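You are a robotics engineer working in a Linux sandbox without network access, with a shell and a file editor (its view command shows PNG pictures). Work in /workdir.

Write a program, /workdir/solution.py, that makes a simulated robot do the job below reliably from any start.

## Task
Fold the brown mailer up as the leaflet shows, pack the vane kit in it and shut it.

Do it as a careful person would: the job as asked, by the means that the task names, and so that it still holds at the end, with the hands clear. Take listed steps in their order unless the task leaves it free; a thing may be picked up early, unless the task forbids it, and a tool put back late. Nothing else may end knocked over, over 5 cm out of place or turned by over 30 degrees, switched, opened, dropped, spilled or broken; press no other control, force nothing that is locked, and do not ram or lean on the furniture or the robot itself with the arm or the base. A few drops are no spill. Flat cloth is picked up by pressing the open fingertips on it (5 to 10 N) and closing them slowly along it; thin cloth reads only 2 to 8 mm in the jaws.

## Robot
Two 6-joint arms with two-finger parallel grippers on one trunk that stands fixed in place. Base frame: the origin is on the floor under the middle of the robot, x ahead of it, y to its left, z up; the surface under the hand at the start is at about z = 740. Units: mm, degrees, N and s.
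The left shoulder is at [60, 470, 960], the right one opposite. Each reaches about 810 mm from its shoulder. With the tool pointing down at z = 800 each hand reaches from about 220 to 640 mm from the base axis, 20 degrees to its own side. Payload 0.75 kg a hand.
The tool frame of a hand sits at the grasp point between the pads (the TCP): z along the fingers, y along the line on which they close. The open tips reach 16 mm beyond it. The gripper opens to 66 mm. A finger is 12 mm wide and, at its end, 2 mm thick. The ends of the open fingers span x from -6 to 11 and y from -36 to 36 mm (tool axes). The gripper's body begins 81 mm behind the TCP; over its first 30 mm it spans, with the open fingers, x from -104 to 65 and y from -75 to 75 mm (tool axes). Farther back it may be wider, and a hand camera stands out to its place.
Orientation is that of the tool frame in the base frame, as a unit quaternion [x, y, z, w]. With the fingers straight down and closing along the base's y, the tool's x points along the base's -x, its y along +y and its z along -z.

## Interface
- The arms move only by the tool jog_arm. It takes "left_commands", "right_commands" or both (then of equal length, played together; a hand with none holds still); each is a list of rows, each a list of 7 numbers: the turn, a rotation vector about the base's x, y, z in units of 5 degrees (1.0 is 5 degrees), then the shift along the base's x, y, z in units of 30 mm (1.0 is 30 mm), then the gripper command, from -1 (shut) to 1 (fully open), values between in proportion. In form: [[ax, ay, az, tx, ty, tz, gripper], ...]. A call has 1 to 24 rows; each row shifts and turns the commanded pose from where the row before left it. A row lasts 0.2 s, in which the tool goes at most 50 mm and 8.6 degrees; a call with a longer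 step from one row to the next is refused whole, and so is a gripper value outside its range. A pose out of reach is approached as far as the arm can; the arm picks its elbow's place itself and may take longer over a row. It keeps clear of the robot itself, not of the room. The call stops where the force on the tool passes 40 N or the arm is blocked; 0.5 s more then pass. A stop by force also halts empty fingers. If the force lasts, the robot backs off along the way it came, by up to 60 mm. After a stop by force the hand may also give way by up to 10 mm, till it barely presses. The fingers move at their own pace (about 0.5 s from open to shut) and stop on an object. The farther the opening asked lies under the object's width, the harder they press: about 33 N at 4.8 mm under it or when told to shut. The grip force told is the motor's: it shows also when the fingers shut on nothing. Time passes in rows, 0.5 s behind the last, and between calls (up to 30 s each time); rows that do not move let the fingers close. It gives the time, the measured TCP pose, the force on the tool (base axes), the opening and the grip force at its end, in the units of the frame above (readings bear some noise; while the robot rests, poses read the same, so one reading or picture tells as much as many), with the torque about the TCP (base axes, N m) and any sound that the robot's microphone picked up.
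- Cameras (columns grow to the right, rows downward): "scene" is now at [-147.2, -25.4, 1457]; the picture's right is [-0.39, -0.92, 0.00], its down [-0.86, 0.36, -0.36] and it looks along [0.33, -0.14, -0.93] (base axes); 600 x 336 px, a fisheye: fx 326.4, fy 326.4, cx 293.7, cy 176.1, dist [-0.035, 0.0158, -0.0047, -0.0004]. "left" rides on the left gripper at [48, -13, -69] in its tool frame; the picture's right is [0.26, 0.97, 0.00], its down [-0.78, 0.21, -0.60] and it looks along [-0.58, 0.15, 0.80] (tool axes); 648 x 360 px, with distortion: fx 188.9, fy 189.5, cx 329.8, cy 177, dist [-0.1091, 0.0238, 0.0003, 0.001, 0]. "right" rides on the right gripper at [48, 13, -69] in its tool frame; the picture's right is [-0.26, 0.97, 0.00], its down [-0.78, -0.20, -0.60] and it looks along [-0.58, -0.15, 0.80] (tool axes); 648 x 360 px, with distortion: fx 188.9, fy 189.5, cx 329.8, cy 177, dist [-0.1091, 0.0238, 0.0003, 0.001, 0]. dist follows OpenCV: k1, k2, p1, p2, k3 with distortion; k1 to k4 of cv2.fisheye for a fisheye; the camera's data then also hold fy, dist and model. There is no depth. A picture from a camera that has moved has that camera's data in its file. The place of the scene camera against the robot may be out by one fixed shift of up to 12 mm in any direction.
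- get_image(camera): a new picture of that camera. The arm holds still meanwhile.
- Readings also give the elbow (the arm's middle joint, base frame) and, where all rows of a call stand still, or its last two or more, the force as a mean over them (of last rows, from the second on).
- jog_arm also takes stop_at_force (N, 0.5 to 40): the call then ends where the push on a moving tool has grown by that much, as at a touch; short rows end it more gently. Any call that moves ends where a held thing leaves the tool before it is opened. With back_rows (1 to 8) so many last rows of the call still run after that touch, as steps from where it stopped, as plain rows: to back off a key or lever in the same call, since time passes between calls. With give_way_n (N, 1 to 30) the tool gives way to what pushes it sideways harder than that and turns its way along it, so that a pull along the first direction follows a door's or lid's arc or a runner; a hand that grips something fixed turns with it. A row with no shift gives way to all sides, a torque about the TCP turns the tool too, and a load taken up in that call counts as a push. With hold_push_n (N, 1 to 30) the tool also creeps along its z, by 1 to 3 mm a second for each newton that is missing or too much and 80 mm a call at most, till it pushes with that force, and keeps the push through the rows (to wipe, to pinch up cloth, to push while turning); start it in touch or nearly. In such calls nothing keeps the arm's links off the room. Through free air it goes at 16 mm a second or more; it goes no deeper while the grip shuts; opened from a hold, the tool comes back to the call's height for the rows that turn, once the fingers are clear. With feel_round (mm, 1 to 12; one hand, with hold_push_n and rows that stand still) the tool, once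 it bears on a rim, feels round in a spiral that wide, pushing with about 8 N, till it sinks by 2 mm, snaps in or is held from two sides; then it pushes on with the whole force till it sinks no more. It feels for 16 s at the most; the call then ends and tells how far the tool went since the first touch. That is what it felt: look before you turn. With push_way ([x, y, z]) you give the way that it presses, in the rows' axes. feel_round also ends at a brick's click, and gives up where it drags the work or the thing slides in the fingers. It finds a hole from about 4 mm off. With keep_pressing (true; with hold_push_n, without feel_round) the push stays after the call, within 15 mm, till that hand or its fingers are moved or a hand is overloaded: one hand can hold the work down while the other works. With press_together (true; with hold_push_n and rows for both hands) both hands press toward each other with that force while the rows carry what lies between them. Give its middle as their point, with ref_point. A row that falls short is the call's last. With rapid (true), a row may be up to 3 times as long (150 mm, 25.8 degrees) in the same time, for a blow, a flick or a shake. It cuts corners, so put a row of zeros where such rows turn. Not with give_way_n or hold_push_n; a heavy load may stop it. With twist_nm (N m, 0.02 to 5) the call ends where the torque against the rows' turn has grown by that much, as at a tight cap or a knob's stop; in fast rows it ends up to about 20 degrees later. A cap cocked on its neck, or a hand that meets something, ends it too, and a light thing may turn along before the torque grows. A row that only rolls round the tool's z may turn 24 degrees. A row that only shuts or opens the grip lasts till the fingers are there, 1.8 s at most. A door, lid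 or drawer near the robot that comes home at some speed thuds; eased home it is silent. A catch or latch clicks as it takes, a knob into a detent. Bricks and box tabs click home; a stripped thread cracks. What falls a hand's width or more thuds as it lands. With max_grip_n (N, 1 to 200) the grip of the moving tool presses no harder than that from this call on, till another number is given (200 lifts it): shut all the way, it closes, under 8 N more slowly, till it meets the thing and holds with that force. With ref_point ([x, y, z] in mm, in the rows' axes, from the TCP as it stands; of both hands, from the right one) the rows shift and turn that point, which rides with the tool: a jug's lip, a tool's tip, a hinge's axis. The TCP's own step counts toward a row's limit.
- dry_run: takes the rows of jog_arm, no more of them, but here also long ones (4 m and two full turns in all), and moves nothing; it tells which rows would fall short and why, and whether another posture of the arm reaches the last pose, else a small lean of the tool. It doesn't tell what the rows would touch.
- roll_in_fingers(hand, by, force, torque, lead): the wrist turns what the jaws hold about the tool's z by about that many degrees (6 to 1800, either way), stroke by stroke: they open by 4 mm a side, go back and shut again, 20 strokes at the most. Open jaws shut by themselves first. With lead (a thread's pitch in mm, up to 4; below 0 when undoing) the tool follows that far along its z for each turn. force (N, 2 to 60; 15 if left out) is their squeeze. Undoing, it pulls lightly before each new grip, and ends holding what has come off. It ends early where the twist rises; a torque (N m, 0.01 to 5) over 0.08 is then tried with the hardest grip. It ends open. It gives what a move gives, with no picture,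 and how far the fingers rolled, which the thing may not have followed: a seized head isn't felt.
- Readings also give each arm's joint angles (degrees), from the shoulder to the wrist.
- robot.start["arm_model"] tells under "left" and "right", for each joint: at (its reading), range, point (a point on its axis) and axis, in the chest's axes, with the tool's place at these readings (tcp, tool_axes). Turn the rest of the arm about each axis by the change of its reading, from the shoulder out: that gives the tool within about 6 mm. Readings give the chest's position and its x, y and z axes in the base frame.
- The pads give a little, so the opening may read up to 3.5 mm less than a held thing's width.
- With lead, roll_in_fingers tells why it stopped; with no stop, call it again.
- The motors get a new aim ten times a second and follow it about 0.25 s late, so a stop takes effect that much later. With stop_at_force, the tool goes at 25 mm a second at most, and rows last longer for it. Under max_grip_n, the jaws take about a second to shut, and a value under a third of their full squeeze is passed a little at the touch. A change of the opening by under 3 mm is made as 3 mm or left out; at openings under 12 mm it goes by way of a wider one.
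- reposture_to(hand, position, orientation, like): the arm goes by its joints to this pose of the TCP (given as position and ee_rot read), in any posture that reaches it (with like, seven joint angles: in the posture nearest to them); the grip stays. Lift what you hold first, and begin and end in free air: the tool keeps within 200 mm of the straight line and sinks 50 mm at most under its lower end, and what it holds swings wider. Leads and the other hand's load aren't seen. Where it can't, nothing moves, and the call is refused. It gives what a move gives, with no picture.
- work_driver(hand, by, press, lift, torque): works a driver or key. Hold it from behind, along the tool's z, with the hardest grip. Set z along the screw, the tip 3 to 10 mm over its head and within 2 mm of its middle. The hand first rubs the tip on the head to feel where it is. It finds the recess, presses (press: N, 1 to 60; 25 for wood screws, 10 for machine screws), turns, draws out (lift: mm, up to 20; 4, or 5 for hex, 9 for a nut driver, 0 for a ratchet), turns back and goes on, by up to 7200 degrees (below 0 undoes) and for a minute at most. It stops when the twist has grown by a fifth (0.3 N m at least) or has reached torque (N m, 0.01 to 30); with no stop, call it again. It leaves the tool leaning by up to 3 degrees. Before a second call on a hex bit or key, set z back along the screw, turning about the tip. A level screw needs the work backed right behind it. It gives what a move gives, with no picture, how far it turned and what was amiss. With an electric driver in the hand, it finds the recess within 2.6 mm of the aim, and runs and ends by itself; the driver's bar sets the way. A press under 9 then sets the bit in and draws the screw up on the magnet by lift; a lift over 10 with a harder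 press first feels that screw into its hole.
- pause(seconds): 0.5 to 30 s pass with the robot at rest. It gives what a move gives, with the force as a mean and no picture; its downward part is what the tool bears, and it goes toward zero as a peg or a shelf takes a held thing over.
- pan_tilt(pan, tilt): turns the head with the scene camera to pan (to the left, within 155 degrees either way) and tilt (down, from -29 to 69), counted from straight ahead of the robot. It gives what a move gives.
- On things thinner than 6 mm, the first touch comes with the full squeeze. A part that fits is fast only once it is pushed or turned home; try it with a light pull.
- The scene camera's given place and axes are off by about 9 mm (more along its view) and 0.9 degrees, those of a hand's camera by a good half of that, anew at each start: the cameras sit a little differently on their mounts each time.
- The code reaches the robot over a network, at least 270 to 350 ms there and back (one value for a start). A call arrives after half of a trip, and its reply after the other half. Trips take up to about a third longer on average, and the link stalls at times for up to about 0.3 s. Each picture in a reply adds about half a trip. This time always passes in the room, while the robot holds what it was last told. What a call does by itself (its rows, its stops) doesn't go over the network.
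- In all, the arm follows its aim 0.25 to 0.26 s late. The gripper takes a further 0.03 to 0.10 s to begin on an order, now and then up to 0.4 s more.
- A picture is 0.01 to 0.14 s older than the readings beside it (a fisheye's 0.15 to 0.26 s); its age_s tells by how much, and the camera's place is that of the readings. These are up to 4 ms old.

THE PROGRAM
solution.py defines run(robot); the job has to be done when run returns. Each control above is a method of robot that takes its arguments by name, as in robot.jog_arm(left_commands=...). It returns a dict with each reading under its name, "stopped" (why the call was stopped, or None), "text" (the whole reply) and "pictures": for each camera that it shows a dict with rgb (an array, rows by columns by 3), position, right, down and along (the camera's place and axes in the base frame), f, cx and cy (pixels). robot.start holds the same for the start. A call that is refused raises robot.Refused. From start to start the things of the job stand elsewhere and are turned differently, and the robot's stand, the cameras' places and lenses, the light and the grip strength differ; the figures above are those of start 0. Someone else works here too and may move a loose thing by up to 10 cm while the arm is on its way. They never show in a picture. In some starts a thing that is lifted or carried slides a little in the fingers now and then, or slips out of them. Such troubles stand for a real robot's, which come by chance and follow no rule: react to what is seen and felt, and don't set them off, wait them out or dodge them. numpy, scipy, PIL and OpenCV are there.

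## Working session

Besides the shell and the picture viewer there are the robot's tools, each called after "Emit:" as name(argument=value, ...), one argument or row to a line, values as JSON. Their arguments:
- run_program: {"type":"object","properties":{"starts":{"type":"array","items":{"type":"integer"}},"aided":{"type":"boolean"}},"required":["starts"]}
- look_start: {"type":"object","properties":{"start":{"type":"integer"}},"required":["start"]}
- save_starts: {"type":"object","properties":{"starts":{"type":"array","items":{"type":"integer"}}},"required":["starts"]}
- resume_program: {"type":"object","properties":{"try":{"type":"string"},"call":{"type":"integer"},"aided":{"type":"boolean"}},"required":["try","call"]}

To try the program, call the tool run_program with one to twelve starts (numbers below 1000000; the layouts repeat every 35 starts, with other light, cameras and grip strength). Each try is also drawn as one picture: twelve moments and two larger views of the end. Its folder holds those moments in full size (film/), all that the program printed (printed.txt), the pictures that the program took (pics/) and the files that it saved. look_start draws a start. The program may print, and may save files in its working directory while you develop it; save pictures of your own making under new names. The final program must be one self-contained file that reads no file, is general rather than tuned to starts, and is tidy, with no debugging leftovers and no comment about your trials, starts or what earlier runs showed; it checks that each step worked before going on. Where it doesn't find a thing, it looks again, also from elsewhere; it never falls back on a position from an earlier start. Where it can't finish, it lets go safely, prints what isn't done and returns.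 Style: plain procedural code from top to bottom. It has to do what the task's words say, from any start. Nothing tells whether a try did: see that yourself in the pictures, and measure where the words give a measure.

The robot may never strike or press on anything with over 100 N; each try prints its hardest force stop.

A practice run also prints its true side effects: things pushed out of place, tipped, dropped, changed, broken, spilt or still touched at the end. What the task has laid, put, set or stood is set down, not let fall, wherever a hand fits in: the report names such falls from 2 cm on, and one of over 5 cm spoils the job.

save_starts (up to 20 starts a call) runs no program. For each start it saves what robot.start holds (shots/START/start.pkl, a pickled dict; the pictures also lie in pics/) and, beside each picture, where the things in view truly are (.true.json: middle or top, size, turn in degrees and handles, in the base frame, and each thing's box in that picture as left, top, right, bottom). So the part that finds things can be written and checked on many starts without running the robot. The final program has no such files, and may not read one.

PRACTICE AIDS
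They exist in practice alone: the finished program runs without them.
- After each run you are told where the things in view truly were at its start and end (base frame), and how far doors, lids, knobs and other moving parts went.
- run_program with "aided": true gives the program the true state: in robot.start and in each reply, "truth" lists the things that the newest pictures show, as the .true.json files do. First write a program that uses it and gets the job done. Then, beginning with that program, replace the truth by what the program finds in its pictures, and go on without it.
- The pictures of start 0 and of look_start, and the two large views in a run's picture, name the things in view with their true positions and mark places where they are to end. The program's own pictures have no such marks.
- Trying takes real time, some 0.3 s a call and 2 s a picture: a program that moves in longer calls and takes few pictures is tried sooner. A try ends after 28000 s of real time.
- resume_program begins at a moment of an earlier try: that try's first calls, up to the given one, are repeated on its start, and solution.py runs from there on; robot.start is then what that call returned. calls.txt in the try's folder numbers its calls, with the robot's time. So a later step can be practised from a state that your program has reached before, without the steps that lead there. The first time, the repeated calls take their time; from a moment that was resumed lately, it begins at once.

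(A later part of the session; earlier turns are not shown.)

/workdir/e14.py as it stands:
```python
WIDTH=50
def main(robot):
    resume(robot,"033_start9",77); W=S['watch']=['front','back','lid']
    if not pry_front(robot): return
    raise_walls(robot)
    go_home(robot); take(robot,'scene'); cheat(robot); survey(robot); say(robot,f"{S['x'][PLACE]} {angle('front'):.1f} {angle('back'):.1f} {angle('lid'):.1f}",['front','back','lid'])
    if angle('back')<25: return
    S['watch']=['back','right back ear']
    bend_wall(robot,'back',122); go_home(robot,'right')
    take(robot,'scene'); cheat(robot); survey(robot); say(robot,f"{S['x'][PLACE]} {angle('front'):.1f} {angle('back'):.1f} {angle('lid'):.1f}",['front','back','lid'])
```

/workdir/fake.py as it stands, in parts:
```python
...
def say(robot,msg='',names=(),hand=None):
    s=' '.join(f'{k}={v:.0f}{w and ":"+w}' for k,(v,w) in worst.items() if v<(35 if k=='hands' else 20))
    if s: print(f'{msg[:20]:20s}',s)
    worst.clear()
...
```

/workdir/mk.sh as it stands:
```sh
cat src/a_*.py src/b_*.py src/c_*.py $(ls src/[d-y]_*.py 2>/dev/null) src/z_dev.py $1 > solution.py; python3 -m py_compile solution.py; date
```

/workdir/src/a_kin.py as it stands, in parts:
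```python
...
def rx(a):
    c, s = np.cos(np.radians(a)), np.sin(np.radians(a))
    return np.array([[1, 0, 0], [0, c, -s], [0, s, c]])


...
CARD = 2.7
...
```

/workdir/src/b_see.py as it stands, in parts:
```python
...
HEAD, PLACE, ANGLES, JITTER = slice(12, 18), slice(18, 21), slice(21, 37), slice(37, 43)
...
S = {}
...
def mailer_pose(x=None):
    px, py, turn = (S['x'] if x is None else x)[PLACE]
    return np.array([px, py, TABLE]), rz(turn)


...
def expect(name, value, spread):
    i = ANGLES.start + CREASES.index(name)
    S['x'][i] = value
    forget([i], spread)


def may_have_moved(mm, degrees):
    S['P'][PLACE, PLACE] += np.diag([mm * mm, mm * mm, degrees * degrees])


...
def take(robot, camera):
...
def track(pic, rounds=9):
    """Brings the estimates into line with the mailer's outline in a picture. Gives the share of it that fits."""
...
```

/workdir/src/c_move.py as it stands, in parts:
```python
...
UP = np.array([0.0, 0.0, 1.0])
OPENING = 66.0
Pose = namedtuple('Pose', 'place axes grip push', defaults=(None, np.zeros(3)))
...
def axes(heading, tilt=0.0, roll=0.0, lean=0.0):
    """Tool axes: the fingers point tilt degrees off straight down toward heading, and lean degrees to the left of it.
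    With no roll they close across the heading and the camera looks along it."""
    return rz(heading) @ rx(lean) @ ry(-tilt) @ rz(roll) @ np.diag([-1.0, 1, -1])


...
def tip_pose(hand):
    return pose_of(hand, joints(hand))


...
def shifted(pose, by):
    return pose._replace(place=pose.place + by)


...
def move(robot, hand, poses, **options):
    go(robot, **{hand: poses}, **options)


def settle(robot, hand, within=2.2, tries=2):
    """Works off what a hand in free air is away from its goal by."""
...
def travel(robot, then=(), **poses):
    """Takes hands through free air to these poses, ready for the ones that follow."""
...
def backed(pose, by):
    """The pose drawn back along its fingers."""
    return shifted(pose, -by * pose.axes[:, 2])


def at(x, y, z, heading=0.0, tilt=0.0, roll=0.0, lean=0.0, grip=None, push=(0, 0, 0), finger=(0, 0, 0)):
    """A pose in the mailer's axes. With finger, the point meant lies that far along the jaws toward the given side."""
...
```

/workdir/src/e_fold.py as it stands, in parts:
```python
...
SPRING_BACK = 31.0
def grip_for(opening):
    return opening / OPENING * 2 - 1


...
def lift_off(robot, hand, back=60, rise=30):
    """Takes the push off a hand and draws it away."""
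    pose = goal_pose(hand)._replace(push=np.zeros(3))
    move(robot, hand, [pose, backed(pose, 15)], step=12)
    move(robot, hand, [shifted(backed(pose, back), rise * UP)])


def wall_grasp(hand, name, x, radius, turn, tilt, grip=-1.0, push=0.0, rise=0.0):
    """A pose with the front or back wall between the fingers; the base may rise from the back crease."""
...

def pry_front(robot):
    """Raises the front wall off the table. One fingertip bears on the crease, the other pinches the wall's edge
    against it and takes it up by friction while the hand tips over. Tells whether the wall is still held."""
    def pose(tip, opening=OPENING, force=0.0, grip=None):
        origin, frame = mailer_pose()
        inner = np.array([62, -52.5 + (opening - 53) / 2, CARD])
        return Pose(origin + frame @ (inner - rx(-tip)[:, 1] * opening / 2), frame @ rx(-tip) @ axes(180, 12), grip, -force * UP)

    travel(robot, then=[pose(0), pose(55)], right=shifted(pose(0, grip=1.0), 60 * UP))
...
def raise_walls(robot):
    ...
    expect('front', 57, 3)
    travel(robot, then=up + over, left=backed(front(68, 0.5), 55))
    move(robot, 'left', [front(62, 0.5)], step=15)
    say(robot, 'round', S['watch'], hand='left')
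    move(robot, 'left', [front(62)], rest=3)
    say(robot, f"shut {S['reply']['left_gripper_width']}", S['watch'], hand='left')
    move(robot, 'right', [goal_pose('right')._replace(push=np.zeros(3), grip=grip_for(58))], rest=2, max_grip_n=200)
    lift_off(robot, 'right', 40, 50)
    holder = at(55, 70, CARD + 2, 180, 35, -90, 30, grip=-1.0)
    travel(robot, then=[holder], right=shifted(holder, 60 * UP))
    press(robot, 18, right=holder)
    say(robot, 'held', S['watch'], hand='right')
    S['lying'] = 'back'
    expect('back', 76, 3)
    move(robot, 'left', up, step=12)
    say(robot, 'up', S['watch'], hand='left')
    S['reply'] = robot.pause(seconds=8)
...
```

View /workdir/runs/036_start9/film.png

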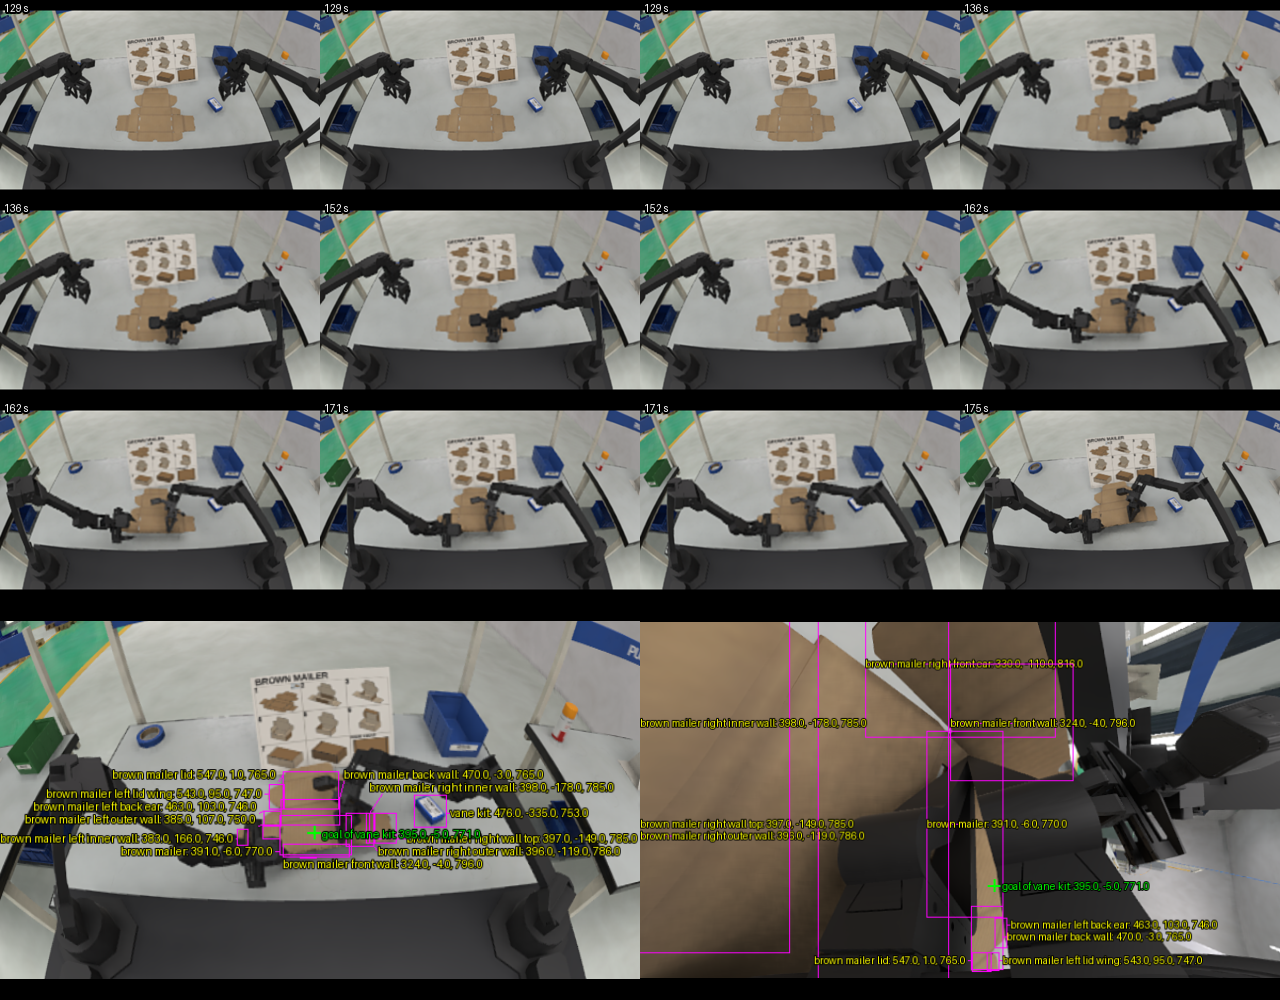

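```bash
cd /workdir && python3 - <<'E'
s=open('src/e_fold.py').read()
a=s.index("def pry_front"); b=s.index("    holder = at(55, 70")
s=s[:a]+'''def pry_pose(tip, force=0.0, grip=None, gap=0.0, opening=OPENING):
    """The right hand with one fingertip on the base and the other at the front wall's edge, tipped over the first."""
    origin, frame = mailer_pose()
    inner = np.array([55, opening - 105.4 - gap, CARD])
    return Pose(origin + frame @ (inner - rx(-tip)[:, 1] * opening / 2), frame @ rx(-tip) @ axes(180), grip, -force * UP)


def pry_front(robot):
    """Raises the front wall off the table. One fingertip bears on the base, the other pinches the wall's edge
    against it and takes it up by friction while the hand tips over. Tells whether the wall is still held."""
    def lowest_tip():
        now = tip_pose('right')
        return now.place[2] - abs(now.axes[2, 1]) * OPENING / 2

    travel(robot, then=[pry_pose(0), pry_pose(30)], right=shifted(pry_pose(0, grip=1.0), 60 * UP))
    may_have_moved(3, 1)
    track(take(robot, 'right'))
    beside, against = [shifted(pry_pose(-7, gap=gap), 5.3 * UP) for gap in (6, -3)]
    move(robot, 'right', [shifted(beside, 10 * UP)])
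    settle(robot, 'right')
    move(robot, 'right', [beside, beside._replace(push=-2 * UP), against._replace(push=-3 * UP), against._replace(push=-5 * UP)], step=4)
    on_table = lowest_tip()
    S['x'][PLACE][:2] += mailer_pose()[1][:2, 1] * 2
    say(robot, f'against', hand='right')
    move(robot, 'right', [shifted(pry_pose(-2), 2 * UP), pry_pose(3), pry_pose(3, 5)], step=4)
    level = -1.6 - np.degrees((lowest_tip() - on_table - CARD) / OPENING)
    move(robot, 'right', [pry_pose(level, 5), pry_pose(level, 9)], step=3)
    say(robot, f'level {level:.1f} {on_table:.1f}', hand='right')
    move(robot, 'right', [pry_pose(level, 9, grip_for(56), opening=64)], rest=5, max_grip_n=9)
    say(robot, f"shut {S['reply']['right_gripper_width']} {S['reply']['right_gripper_force']}", hand='right')
    move(robot, 'right', [pry_pose(level + 0.8, 9, opening=64)], rest=3)
    say(robot, f"shut {S['reply']['right_gripper_width']} {S['reply']['right_gripper_force']}", hand='right')
    move(robot, 'right', [pry_pose(tip, 9, opening=64) for tip in np.linspace(level + 3, 28, 7)], step=6)
    say(robot, f"up {S['reply']['right_gripper_width']} {S['reply']['right_gripper_force']}", S['watch'], hand='right')
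    return S['reply']['right_gripper_force'] > 3


def raise_walls(robot):
    """The left hand takes the front wall over. It tips the base up while the right hand holds the back wall down,
    which bends the back crease; then it folds the front wall."""
    def front(turn, grip=-1.0, push=0.0, rise=0.0):
        return wall_grasp('left', 'front', 60, 25, turn, 42, grip, push, rise)

    up = [front(62 - 0.35 * rise, push=2, rise=rise) for rise in np.linspace(0, 76, 8)]
    over = [front(turn, push=4) for turn in np.linspace(62, 90 + SPRING_BACK, 7)]
    expect('front', 32, 3)
    round = shifted(front(60, 1.0), mailer_pose()[1] @ [0, -5, 1])
    travel(robot, then=up + over, left=backed(round, 45))
    move(robot, 'left', [round], step=15)
    say(robot, 'round', S['watch'], hand='left')
    move(robot, 'right', [pry_pose(28, 7, 1.0)], rest=2, max_grip_n=200)
    move(robot, 'left', [front(60, 0.3), front(60, -0.3), front(60)], rest=3, step=4)
    say(robot, f"shut {S['reply']['left_gripper_width']}", S['watch'], hand='left')
    lift_off(robot, 'right', 60, 20)
    say(robot, f"off", S['watch'], hand='right')
'''+s[b:]
open('src/e_fold.py','w').write(s)
E
sed -i 's/^WIDTH=50/WIDTH=0/; s/if not pry_front(robot): return/if not pry_front(robot) and robot.n: return/' e14.py; python3 fake.py e14.py; sh mk.sh e14.py
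```

```text
   reposture left [-57.  23. 135.   6. -29.  38.]
round                l.chest=-10:rail
shut 0.0             l.chest=9:rail
held                 r.joint=16:[31 65 53 47 74 22]
up                   l.chest=12:rail
down                 l.chest=12:rail r.joint=16:[31 65 53 47 74 22] r.box=13:cam/right outer
over                 l.chest=12:rail
   reposture left [-31.  -6. 111.   0.  75.  -1.]
   reposture right [  20.   48.   73. -128.  -76.  101.]
round                r.box=18:rail/right wing
shut 0.0             r.box=18:rail/right wing
bent 122             r.box=18:rail/right wing
left                 r.box=17:d405/right wing
   reposture right [ 31.  -6. 111.   0.  75.   1.]
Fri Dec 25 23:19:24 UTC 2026
```

```bash
cd /workdir && ls && wc -l src/* && cat mk.sh && cat src/a_kin.py
```

```text
__pycache__
cam.py
clear.py
d1.py
d2.py
dev.py
e1.py
e10.py
e11.py
e12.py
e13.py
e14.py
e2.py
e3.py
e4.py
e5.py
e6.py
e6b.py
e7.py
e8.py
e9.py
ecommon.py
em.py
fake.py
fit0.py
fit1.py
kin.py
lagv.py
lg.py
mk.sh
mont.py
pics
runs
servo.py
servo2.py
shots
solution.py
src
start0
stiff.py
t1.py
t_blank.py
t_kit.py
tips.py
tips2.py
top.py
topall.py
tr.py
v
  155 src/a_kin.py
  302 src/b_see.py
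  191 src/c_move.py
  136 src/d_prep.py
  137 src/e_fold.py
   43 src/z_dev.py
  964 total
cat src/a_*.py src/b_*.py src/c_*.py $(ls src/[d-y]_*.py 2>/dev/null) src/z_dev.py $1 > solution.py; python3 -m py_compile solution.py; date
from collections import namedtuple

import numpy as np
import cv2
from scipy.ndimage import map_coordinates
from scipy.optimize import least_squares
from scipy.spatial.transform import Rotation

# ---------------------------------------------------------------- geometry

TABLE = 740.0
HANDS = ('left', 'right')
SIDE = {'left': 1.0, 'right': -1.0}
OTHER = {'left': 'right', 'right': 'left'}
SENSE = {'left': np.array([-1, 1, 1, -1, 1, -1]), 'right': np.ones(6)}
UPPER_ARM, ELBOW_OFFSET, FOREARM, WRIST_TO_TCP = 300.0, 59.55, 300.0, 199.8
FLANGE = np.array([[0, 0, 1.0], [0, 1, 0], [-1, 0, 0]])
TIP = np.array([3.0, 0.0, 16.0])


def rx(a):
    c, s = np.cos(np.radians(a)), np.sin(np.radians(a))
    return np.array([[1, 0, 0], [0, c, -s], [0, s, c]])


def ry(a):
    c, s = np.cos(np.radians(a)), np.sin(np.radians(a))
    return np.array([[c, 0, s], [0, 1, 0], [-s, 0, c]])


def rz(a):
    c, s = np.cos(np.radians(a)), np.sin(np.radians(a))
    return np.array([[c, -s, 0], [s, c, 0], [0, 0, 1]])


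def rotvec(R):
    return Rotation.from_matrix(R).as_rotvec(degrees=True)


def rotmat(v):
    return cv2.Rodrigues(np.radians(np.asarray(v, float)))[0]


def unit(v):
    v = np.asarray(v, float)
    return v / np.linalg.norm(v)


def wrap(a, span=360.0):
    return (a + span / 2) % span - span / 2


def shoulder(hand):
    return np.array([60.0, 470.0 * SIDE[hand], 960.0])


def forward(hand, q):
    """TCP place and axes for the six joint angles."""
    R = rz(q[0]) @ ry(q[1])
    p = shoulder(hand) + R @ [ELBOW_OFFSET, 0, UPPER_ARM]
    R = R @ ry(q[2] - 90)
    p = p + R @ [FOREARM, 0, 0]
    R = R @ rx(q[3]) @ ry(q[4])
    return p + R @ [WRIST_TO_TCP, 0, 0], R @ rx(q[5]) @ FLANGE


def inverse(hand, p, R, near=None):
    """Joint angles for a TCP pose, elbow up, with the wrist bent forward or else as near as may be to given angles."""
    w = p - WRIST_TO_TCP * R[:, 2] - shoulder(hand)
    flat, far = np.hypot(w[0], w[1]), np.linalg.norm(w)
    upper = np.hypot(UPPER_ARM, ELBOW_OFFSET)
    skew = np.arctan2(ELBOW_OFFSET, UPPER_ARM)
    at_shoulder = np.arccos(np.clip((upper**2 + far**2 - FOREARM**2) / (2 * upper * far), -1, 1))
    at_elbow = np.arccos(np.clip((upper**2 + FOREARM**2 - far**2) / (2 * upper * FOREARM), -1, 1))
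    arm = np.degrees([np.arctan2(w[1], w[0]), np.pi / 2 - np.arctan2(w[2], flat) - at_shoulder - skew,
                      np.pi - at_elbow + skew])
    M = (rz(arm[0]) @ ry(arm[1] + arm[2] - 90)).T @ R @ FLANGE.T
    wrist = np.degrees([np.arctan2(M[1, 0], -M[2, 0]), np.arccos(np.clip(M[0, 0], -1, 1)),
                        np.arctan2(M[0, 1], M[0, 2])])
    if near is not None:
        turns = [wrap(w - near[3:]) for w in (wrist, wrist * [1, -1, 1] + [180, 0, 180])]
        wrist = near[3:] + min(turns, key=np.linalg.norm)
    return np.r_[arm, wrist]


# ---------------------------------------------------------------- the mailer
# Its own axes: x to the right along the front wall, y toward the lid, z up, origin under the base's middle.

CARD = 2.7


def mailer_panels():
    """name -> (parent, point on the crease, axis of the crease, outline of the flat panel)"""
    def mirrored(half):
        return half + [(-x, y) for x, y in half[::-1]]

    panels = {
        'base': (None, (0, 0), (1, 0), mirrored([(88.3, -52.5), (88.3, 52.5)])),
        'front': ('base', (0, -52.5), (-1, 0),
                  mirrored([(4, -95.5), (9, -100), (11, -105.4), (84.9, -105.4), (84.9, -52.5)])),
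        'back': ('base', (0, 52.5), (1, 0), mirrored([(84.9, 52.5), (84.9, 105.4)])),
        'lid': ('back', (0, 105.4), (1, 0), mirrored([(77.1, 105.4), (77.1, 207)])),
        'tuck': ('lid', (0, 207), (1, 0), mirrored([(72, 207), (72, 233), (70.2, 241.3), (64.3, 249.3), (54.3, 253.5)])),
    }
    ear = [(84.9, 55.5), (129.5, 55.5), (132.4, 58.3), (132.4, 88), (107, 102.3), (84.9, 103.3)]
    right = {
        'outer': ('base', 88.3, [(88.3, -54), (141.3, -54), (141.3, 54), (88.3, 54)]),
        'top': ('outer', 141.3, [(141.3, -50), (148.2, -49.8), (148.2, 49.8), (141.3, 50)]),
        'inner': ('top', 148.2, [(148.2, -49.8), (198.6, -46.6), (198.6, -36.5), (200.3, -35.5), (200.3, -20), (198.6, -19),
                                 (198.6, 19), (200.3, 20), (200.3, 35.5), (198.6, 36.5), (198.6, 46.6), (148.2, 49.8)]),
        'front ear': ('front', 84.9, [(x, -y) for x, y in ear[::-1]]),
        'back ear': ('back', 84.9, ear),
        'wing': ('lid', 77.1, [(77.1, 107.5), (83, 108.8), (95.3, 116.5), (106.6, 128.4), (120.2, 150.3), (120.2, 185.2),
                               (77.1, 200.5)]),
    }
    for side, s in (('left', -1), ('right', 1)):
        for name, (parent, x, outline) in right.items():
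            parent = f'{side} {parent}' if parent in right else parent
            panels[f'{side} {name}'] = (parent, (s * x, 0), (0, -s), [(s * u, v) for u, v in outline[::s]])
    return panels


PANELS = mailer_panels()
CREASES = list(PANELS)[1:]


def panel_frames(angles, lying='base'):
    """name -> (R, t) that take a point of the flat blank to its folded place, with one panel lying where it was."""
    frames = {'base': (np.eye(3), np.zeros(3))}
    for name, angle in zip(CREASES, angles):
        parent, point, axis, _ = PANELS[name]
        pivot = np.array([*point, CARD / 2])
        turn = rotmat(np.array([*axis, 0.0]) * angle)
        R, t = frames[parent]
        frames[name] = (R @ turn, R @ (pivot - turn @ pivot) + t)
    level, place = frames[lying]
    return {name: (level.T @ R, level.T @ (t - place)) for name, (R, t) in frames.items()}


def outline_samples(step=4.0):
    """Points along every panel's rim: panel number, flat place, outward direction, and whether it is clear of corners."""
    rows = []
    for k, (_, _, _, outline) in enumerate(PANELS.values()):
        corners = np.array(outline, float)
        for a, b in zip(corners, np.roll(corners, -1, 0)):
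            length = np.linalg.norm(b - a)
            n = int(np.ceil(length / step))
            for i in range(n):
                rows.append([k, *(a + (b - a) * i / n), (b[1] - a[1]) / length, (a[0] - b[0]) / length, i > 0])
    rows = np.array(rows)
    return rows[:, 0].astype(int), rows[:, 1:3], rows[:, 3:5], rows[:, 5] > 0


RIM_PANEL, RIM_PLACE, RIM_OUT, RIM_PLAIN = outline_samples()
```

```bash
cd /workdir && cat src/b_see.py
```

```text
# ---------------------------------------------------------------- what is known
# One vector holds every estimate, with one covariance: each arm's joint errors, the scene camera's error,
# the mailer's place and turn, its crease angles, and the passing error of the camera in use.

JOINTS = {'left': slice(0, 6), 'right': slice(6, 12)}
HEAD, PLACE, ANGLES, JITTER = slice(12, 18), slice(18, 21), slice(21, 37), slice(37, 43)
CAMERA_AXES = np.array([[0.2558, -0.7764, -0.576], [0.9667, 0.2058, 0.1519], [0.0006, -0.5957, 0.8032]])

S = {}


def start_state(robot):
    spread = np.r_[[0.7, 1.0, 1.0, 2.5, 2.5, 2.5] * 2, [6, 6, 9, 0.7, 0.7, 0.7], [20, 20, 5], [0.05] * 16, [1] * 6]
    S.update(x=np.zeros(43), P=np.diag(spread**2), kit=None, reply=robot.start, white={}, mount={}, aim={}, goal={}, lead={},
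             push={}, grip={}, trail={}, sent={}, lying='base')
    for hand in HANDS:
        flip = np.diag([1, SIDE[hand], 1])
        S['mount'][hand] = (flip @ [47.5, -13.0, -69.6], flip @ CAMERA_AXES @ np.diag([SIDE[hand], 1, 1]))
        S['grip'][hand] = 1.0
        S['trail'][hand] = np.array([[0.25, 1.8, 0.6, 0.35, 0.35, 0.4], [-0.25, -0.4, -0.3, -0.35, -0.35, -0.4]])
        reposture(robot, hand, joints(hand))


def reading(hand):
    reply = S['reply']
    return np.array(reply[hand + '_position'], float), Rotation.from_quat(reply[hand + '_ee_rot']).as_matrix()


def joints(hand):
    return inverse(hand, *reading(hand), np.delete(S['reply'][hand + '_joint angles'], 2) * SENSE[hand])


def mailer_pose(x=None):
    px, py, turn = (S['x'] if x is None else x)[PLACE]
    return np.array([px, py, TABLE]), rz(turn)


def angle(name):
    return S['x'][ANGLES][CREASES.index(name)]


def forget(index, spread):
    """Cuts estimates loose from the others and gives them a new spread."""
    for i, s in zip(index, np.broadcast_to(spread, len(index))):
        S['P'][i, :] = S['P'][:, i] = 0
        S['P'][i, i] = s * s


def expect(name, value, spread):
    i = ANGLES.start + CREASES.index(name)
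    S['x'][i] = value
    forget([i], spread)


def may_have_moved(mm, degrees):
    S['P'][PLACE, PLACE] += np.diag([mm * mm, mm * mm, degrees * degrees])


# ---------------------------------------------------------------- cameras

def project(pic, pts):
    """Pixels of points that are given in the camera's own axes."""
    z = np.maximum(pts[..., 2], 1.0)
    x, y = pts[..., 0] / z, pts[..., 1] / z
    k, r2 = pic['dist'], x * x + y * y
    if pic['model'] == 'fisheye':
        r = np.sqrt(r2) + 1e-9
        t = np.arctan(r)
        s = t * (1 + k[0] * t**2 + k[1] * t**4 + k[2] * t**6 + k[3] * t**8) / r
        u, v = x * s, y * s
    else:
        near = np.minimum(r2, 6.0)
        s = 1 + k[0] * near + k[1] * near**2
        u = x * s + 2 * k[2] * x * y + k[3] * (r2 + 2 * x * x)
        v = y * s + k[2] * (r2 + 2 * y * y) + 2 * k[3] * x * y
    return np.stack([pic['f'] * u + pic['cx'], pic['fy'] * v + pic['cy']], -1)


def take(robot, camera):
    pic = dict(robot.get_image(camera=camera)['pictures'][camera], name=camera)
    if camera in HANDS:
        pic['joints'] = joints(camera)
    rgb = cv2.GaussianBlur(pic['rgb'].astype(np.float32), (0, 0), 0.7)
    red, blue, light = rgb[..., 0], rgb[..., 2], rgb.max(2)
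    plain = (light > 0.7 * np.percentile(light, 90)) & (np.abs(red - blue) < 0.25 * light)
    if camera not in S['white']:
        S['white'][camera] = np.median(rgb[plain], 0)
    rgb = rgb / S['white'][camera]
    pic.update(light=rgb.max(2), brown=rgb[..., 0] - rgb[..., 2], blue=rgb[..., 2] - rgb[..., :2].max(2))
    return pic


def camera_pose(pic, x=None):
    x = S['x'] if x is None else x
    if pic['name'] == 'scene':
        R = np.column_stack([pic['right'], pic['down'], pic['along']]) @ rotmat(x[HEAD][3:])
        p = pic['position'] + R @ x[HEAD][:3]
    else:
        hand = pic['name']
        p, R = forward(hand, pic['joints'] + x[JOINTS[hand]])
        p, R = p + R @ S['mount'][hand][0], R @ S['mount'][hand][1]
    return p + x[JITTER][:3], rotmat(x[JITTER][3:]) @ R


def pixels(pic, points, x=None):
    p, R = camera_pose(pic, x)
    return project(pic, (points - p) @ R)


def sample(image, uv, outside=0.0):
    return map_coordinates(image, [uv[..., 1], uv[..., 0]], order=1, cval=outside)


def finger_edges():
    """Points on the outline of the open fingertips in the tool's axes, each with the way its edge runs."""
    points, runs = [], []
    for s in (-1, 1):
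        a, b = np.array([-1.8, 33 * s, 16]), np.array([8.4, 33.15 * s, 16])
        from_a, from_b = np.array([-0.32, 0.08 * s, -1]), np.array([0.2, 0.43 * s, -1])
        for t in np.arange(2, 26, 1.5):
            points += [a + from_a * t, b + from_b * t]
            runs += [-from_a * s, from_b * s]
        for t in np.arange(0.2, 0.81, 0.075):
            points.append(a + (b - a) * t)
            runs.append(unit(b - a) * s)
    return np.array(points), np.array(runs)


def find_mount(pic):
    """Finds where the camera sits on the hand from the open fingertips in its picture."""
    hand = pic['name']
    place, axes = S['mount'][hand]
    points, runs = finger_edges()

    def seen(shift):
        return project(pic, (points - place - shift[..., None, :]) @ axes)

    run = project(pic, (points + 0.1 * runs - place) @ axes) - seen(np.zeros(3))
    out = np.c_[run[:, 1], -run[:, 0]] / np.linalg.norm(run, axis=1)[:, None]
    dark = np.minimum(pic['light'], 0.6)
    best = np.zeros(3)
    for step, count, gap, blur in ((1.5, 10, 2.5, 1.5), (0.5, 4, 1.2, 0.7), (0.15, 4, 0.8, 0.4)):
        span = np.arange(-count, count + 1) * step
        shifts = best + np.stack(np.meshgrid(span, span, span), -1).reshape(-1, 3)
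        uv, image = seen(shifts), cv2.GaussianBlur(dark if step > 0.2 else pic['light'], (0, 0), blur)
        score = (sample(image, uv + gap * out) - sample(image, uv - gap * out)).mean(1)
        best = shifts[score.argmax()]
    uv = seen(best)
    contrast = sample(dark, uv + 2.5 * out) - sample(dark, uv - 2.5 * out)
    if np.mean(contrast > 0.1) < 0.75:
        return False
    S['mount'][hand] = (place + best, axes)
    return True


# ---------------------------------------------------------------- following the mailer in pictures

def folded(x, panel, flat):
    """Base-frame places of points of the flat blank."""
    frames = panel_frames(x[ANGLES], S['lying']).values()
    R, t = np.array([f[0] for f in frames]), np.array([f[1] for f in frames])
    origin, axes = mailer_pose(x)
    return (np.einsum('nij,nj->ni', R[panel], flat) + t[panel]) @ axes.T + origin


def silhouette(pic, x):
    """The mailer's expected outline: the rim points on it, their pixels, the outward directions, and its mask."""
    faces = [np.c_[RIM_PLACE, np.full(len(RIM_PLACE), z)] for z in (0.0, CARD)]
    under, over = [pixels(pic, folded(x, RIM_PANEL, f), x) for f in faces]
    along = pixels(pic, folded(x, RIM_PANEL, faces[1] + np.c_[-RIM_OUT[:, 1], RIM_OUT[:, 0], 0 * RIM_PANEL]), x) - over
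    stretch = np.linalg.norm(along, axis=1) + 1e-9
    out = np.c_[along[:, 1], -along[:, 0]] / stretch[:, None]
    mask = np.zeros(pic['light'].shape, np.uint8)
    for k in range(len(PANELS)):
        rims = [np.round(np.clip(uv[RIM_PANEL == k], -3000, 3000) * 8).astype(np.int32) for uv in (under, over)]
        for rim in rims + [(rims[0] + rims[1]) // 2]:
            cv2.fillPoly(mask, [rim], 1, shift=3)
    mask = mask.astype(np.float32)
    found = []
    for way in (out, -out):
        upper = ((over - under) * way).sum(1) > 0
        uv = np.where(upper[:, None], over, under)
        free = sum(sample(mask, uv + d * way, 1.0) for d in (2.0, 3.5, 5.0)) < 0.3
        keep = np.flatnonzero(free & (sample(mask, uv - 2 * way) > 0.7) & RIM_PLAIN & (stretch > 0.12))
        found.append((RIM_PANEL[keep], np.where(upper[:, None], faces[1], faces[0])[keep], uv[keep], way[keep]))
    return [np.concatenate(part) for part in zip(*found)] + [mask]


def card_edges(pic, uv, out, reach):
    """How far along each outward direction the card gives way to the table, and whether such an edge was found."""
    steps = np.arange(-np.ceil(reach.max()) - 3, np.ceil(reach.max()) + 3.1, 0.5)
    line = uv[:, None] + steps[:, None] * out[:, None]
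    brown, light = sample(pic['brown'], line), sample(pic['light'], line)
    fall = brown[:, 4:-8] - brown[:, 8:-4]
    inside, outside = brown[:, :-12], brown[:, 12:]
    good = (inside > 0.22 * light[:, :-12]) & (inside > 0.09) & (outside < 0.17 * light[:, 12:]) & (light[:, 12:] > 0.45)
    steps = steps[6:-6]
    score = fall * good * (np.abs(steps) <= reach[:, None]) * (1 - 0.4 * (steps / reach[:, None])**2)
    rows, best = np.arange(len(uv))[:, None], score.argmax(1)[:, None]
    around = np.clip(best + np.arange(-3, 4), 0, len(steps) - 1)
    weight = np.maximum(fall[rows, around] - 0.4 * fall[rows, best], 0) + 1e-9
    return (weight * steps[around]).sum(1) / weight.sum(1), score.max(1) > 0.03


def track(pic, rounds=9):
    """Brings the estimates into line with the mailer's outline in a picture. Gives the share of it that fits."""
    S['x'][JITTER] = 0
    forget(range(JITTER.start, JITTER.stop), [0.8] * 3 + [0.2] * 3)
    prior, x = S['x'], S['x'].copy()
    known = np.linalg.inv(S['P'])
    P = S['P']
    active = np.r_[HEAD if pic['name'] == 'scene' else JOINTS[pic['name']], PLACE, ANGLES, JITTER]
    for i in range(rounds):
        panel, flat, uv, out, _ = silhouette(pic, x)
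        if len(uv) < 10:
            return 0.0
        J = np.zeros((len(uv), len(x)))
        for j in active:
            nudged = x.copy()
            nudged[j] += 0.02
            J[:, j] = ((pixels(pic, folded(nudged, panel, flat), nudged) - uv) * out).sum(1) / 0.02
        doubt = np.sqrt(np.einsum('ni,ij,nj->n', J, S['P'], J)) * 0.62**i
        miss, found = card_edges(pic, uv, out, np.clip(2.5 + 2.5 * doubt, 2.5, 40))
        step = np.zeros(len(x))
        for _ in range(4):
            weight = found / (1 + ((miss - J @ step) / (0.7 + doubt))**2) / (1.5 + doubt)**2
            P = np.linalg.inv(known + J.T @ (weight[:, None] * J))
            step = P @ (J.T @ (weight * miss) + known @ (prior - x))
        x = x + step
    visible = (sample(pic['light'], uv + 3 * out) > 0.45) & (sample(pic['light'], uv - 3 * out) > 0.3)
    fits = found & (np.abs(miss) < 1.5)
    share = (fits & visible).sum() / (visible.sum() + 10.0)
    if share > 0.4:
        S.update(x=x, P=P)
    return share


def from_above(pic, height, xs, ys):
    """Pixels of a level grid, for looking at the picture as a map."""
    X, Y = np.meshgrid(xs, ys, indexing='ij')
    return pixels(pic, np.stack([X, Y, np.full_like(X, height)], -1))


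def find_mailer(pic):
    """Searches the whole table for the mailer's shape as it is folded now. Gives the share of it that is seen."""
    cell = 5.0
    xs, ys = np.arange(-200, 1000, cell), np.arange(-700, 800, cell)
    uv = from_above(pic, TABLE, xs, ys)
    brown, light = sample(pic['brown'], uv), sample(pic['light'], uv)
    vote = (np.where(brown > 0.22 * light, 1, -1) * (light > 0.4)).astype(np.float32)
    eye, x = camera_pose(pic)[0], S['x'].copy()
    best = (-1.0,)
    for turn in np.arange(-180, 180, 3.0):
        x[PLACE.stop - 1] = turn
        rim = folded(x, RIM_PANEL, np.c_[RIM_PLACE, np.zeros(len(RIM_PLACE))]) - eye
        cast = (eye + rim * (TABLE - eye[2]) / rim[:, 2:])[:, :2] - x[PLACE][:2]
        shape = np.zeros((121, 121), np.uint8)
        for k in range(len(PANELS)):
            cv2.fillPoly(shape, [np.round((cast[RIM_PANEL == k, ::-1] / cell + 60) * 8).astype(np.int32)], 1, shift=3)
        template = 2.0 * shape - cv2.dilate(shape, np.ones((7, 7)))
        score = cv2.matchTemplate(vote, template.astype(np.float32), cv2.TM_CCORR) / np.abs(template).sum()
        i, j = np.unravel_index(score.argmax(), score.shape)
        best = max(best, (score[i, j], xs[i + 60], ys[j + 60], turn))
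    if best[0] > 0.35:
        S['x'][PLACE] = best[1:]
        forget(range(PLACE.start, PLACE.stop), [15, 15, 3])
    return best[0]


KIT = np.array([86.0, 48.0, 26.0])


def find_kit(pic, floor=TABLE):
    """Place and turn of the blue box with the white label, or None."""
    blue = ((pic['blue'] > 0.1) & (pic['blue'] > 0.2 * pic['light'])).astype(np.uint8)
    count, labels = cv2.connectedComponents(cv2.dilate(blue, np.ones((5, 5))))
    xs, ys = np.arange(50, 750, 8.0), np.arange(-550, 550, 8.0)
    grid = from_above(pic, floor + KIT[2] / 2, xs, ys)
    corners = np.array([[x, y, z] for x in (-0.5, 0.5) for y in (-0.5, 0.5) for z in (0, 1)]) * KIT
    ways = np.array([rz(a)[:2, 0] for a in range(0, 360, 12)]).T
    best = (0.04, None)
    for k in range(1, count):
        blob = np.argwhere((labels == k) & (blue > 0))[:, ::-1]
        if len(blob) < 50:
            continue
        inside = cv2.fillConvexPoly(np.zeros_like(blue), cv2.convexHull(blob.astype(np.int32)), 1)
        gap = np.linalg.norm(grid - blob.mean(0), axis=2)
        if not 0.15 < blue[inside > 0].mean() < 0.85 or gap.min() > 12:
            continue
        i, j = np.unravel_index(gap.argmin(), gap.shape)
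        extent = (blob @ ways).max(0)

        def miss(kit):
            short = (pixels(pic, corners @ rz(kit[2]).T + [kit[0], kit[1], floor]) @ ways).max(0) - extent
            return short - 0.75 * short.mean()

        for turn in (0, 60, 120):
            fit = least_squares(miss, [xs[i], ys[j], turn], loss='soft_l1')
            error = np.sqrt(np.mean(fit.fun**2) / inside.sum())
            if error < best[0]:
                best = (error, fit.x)
    return best[1]
```

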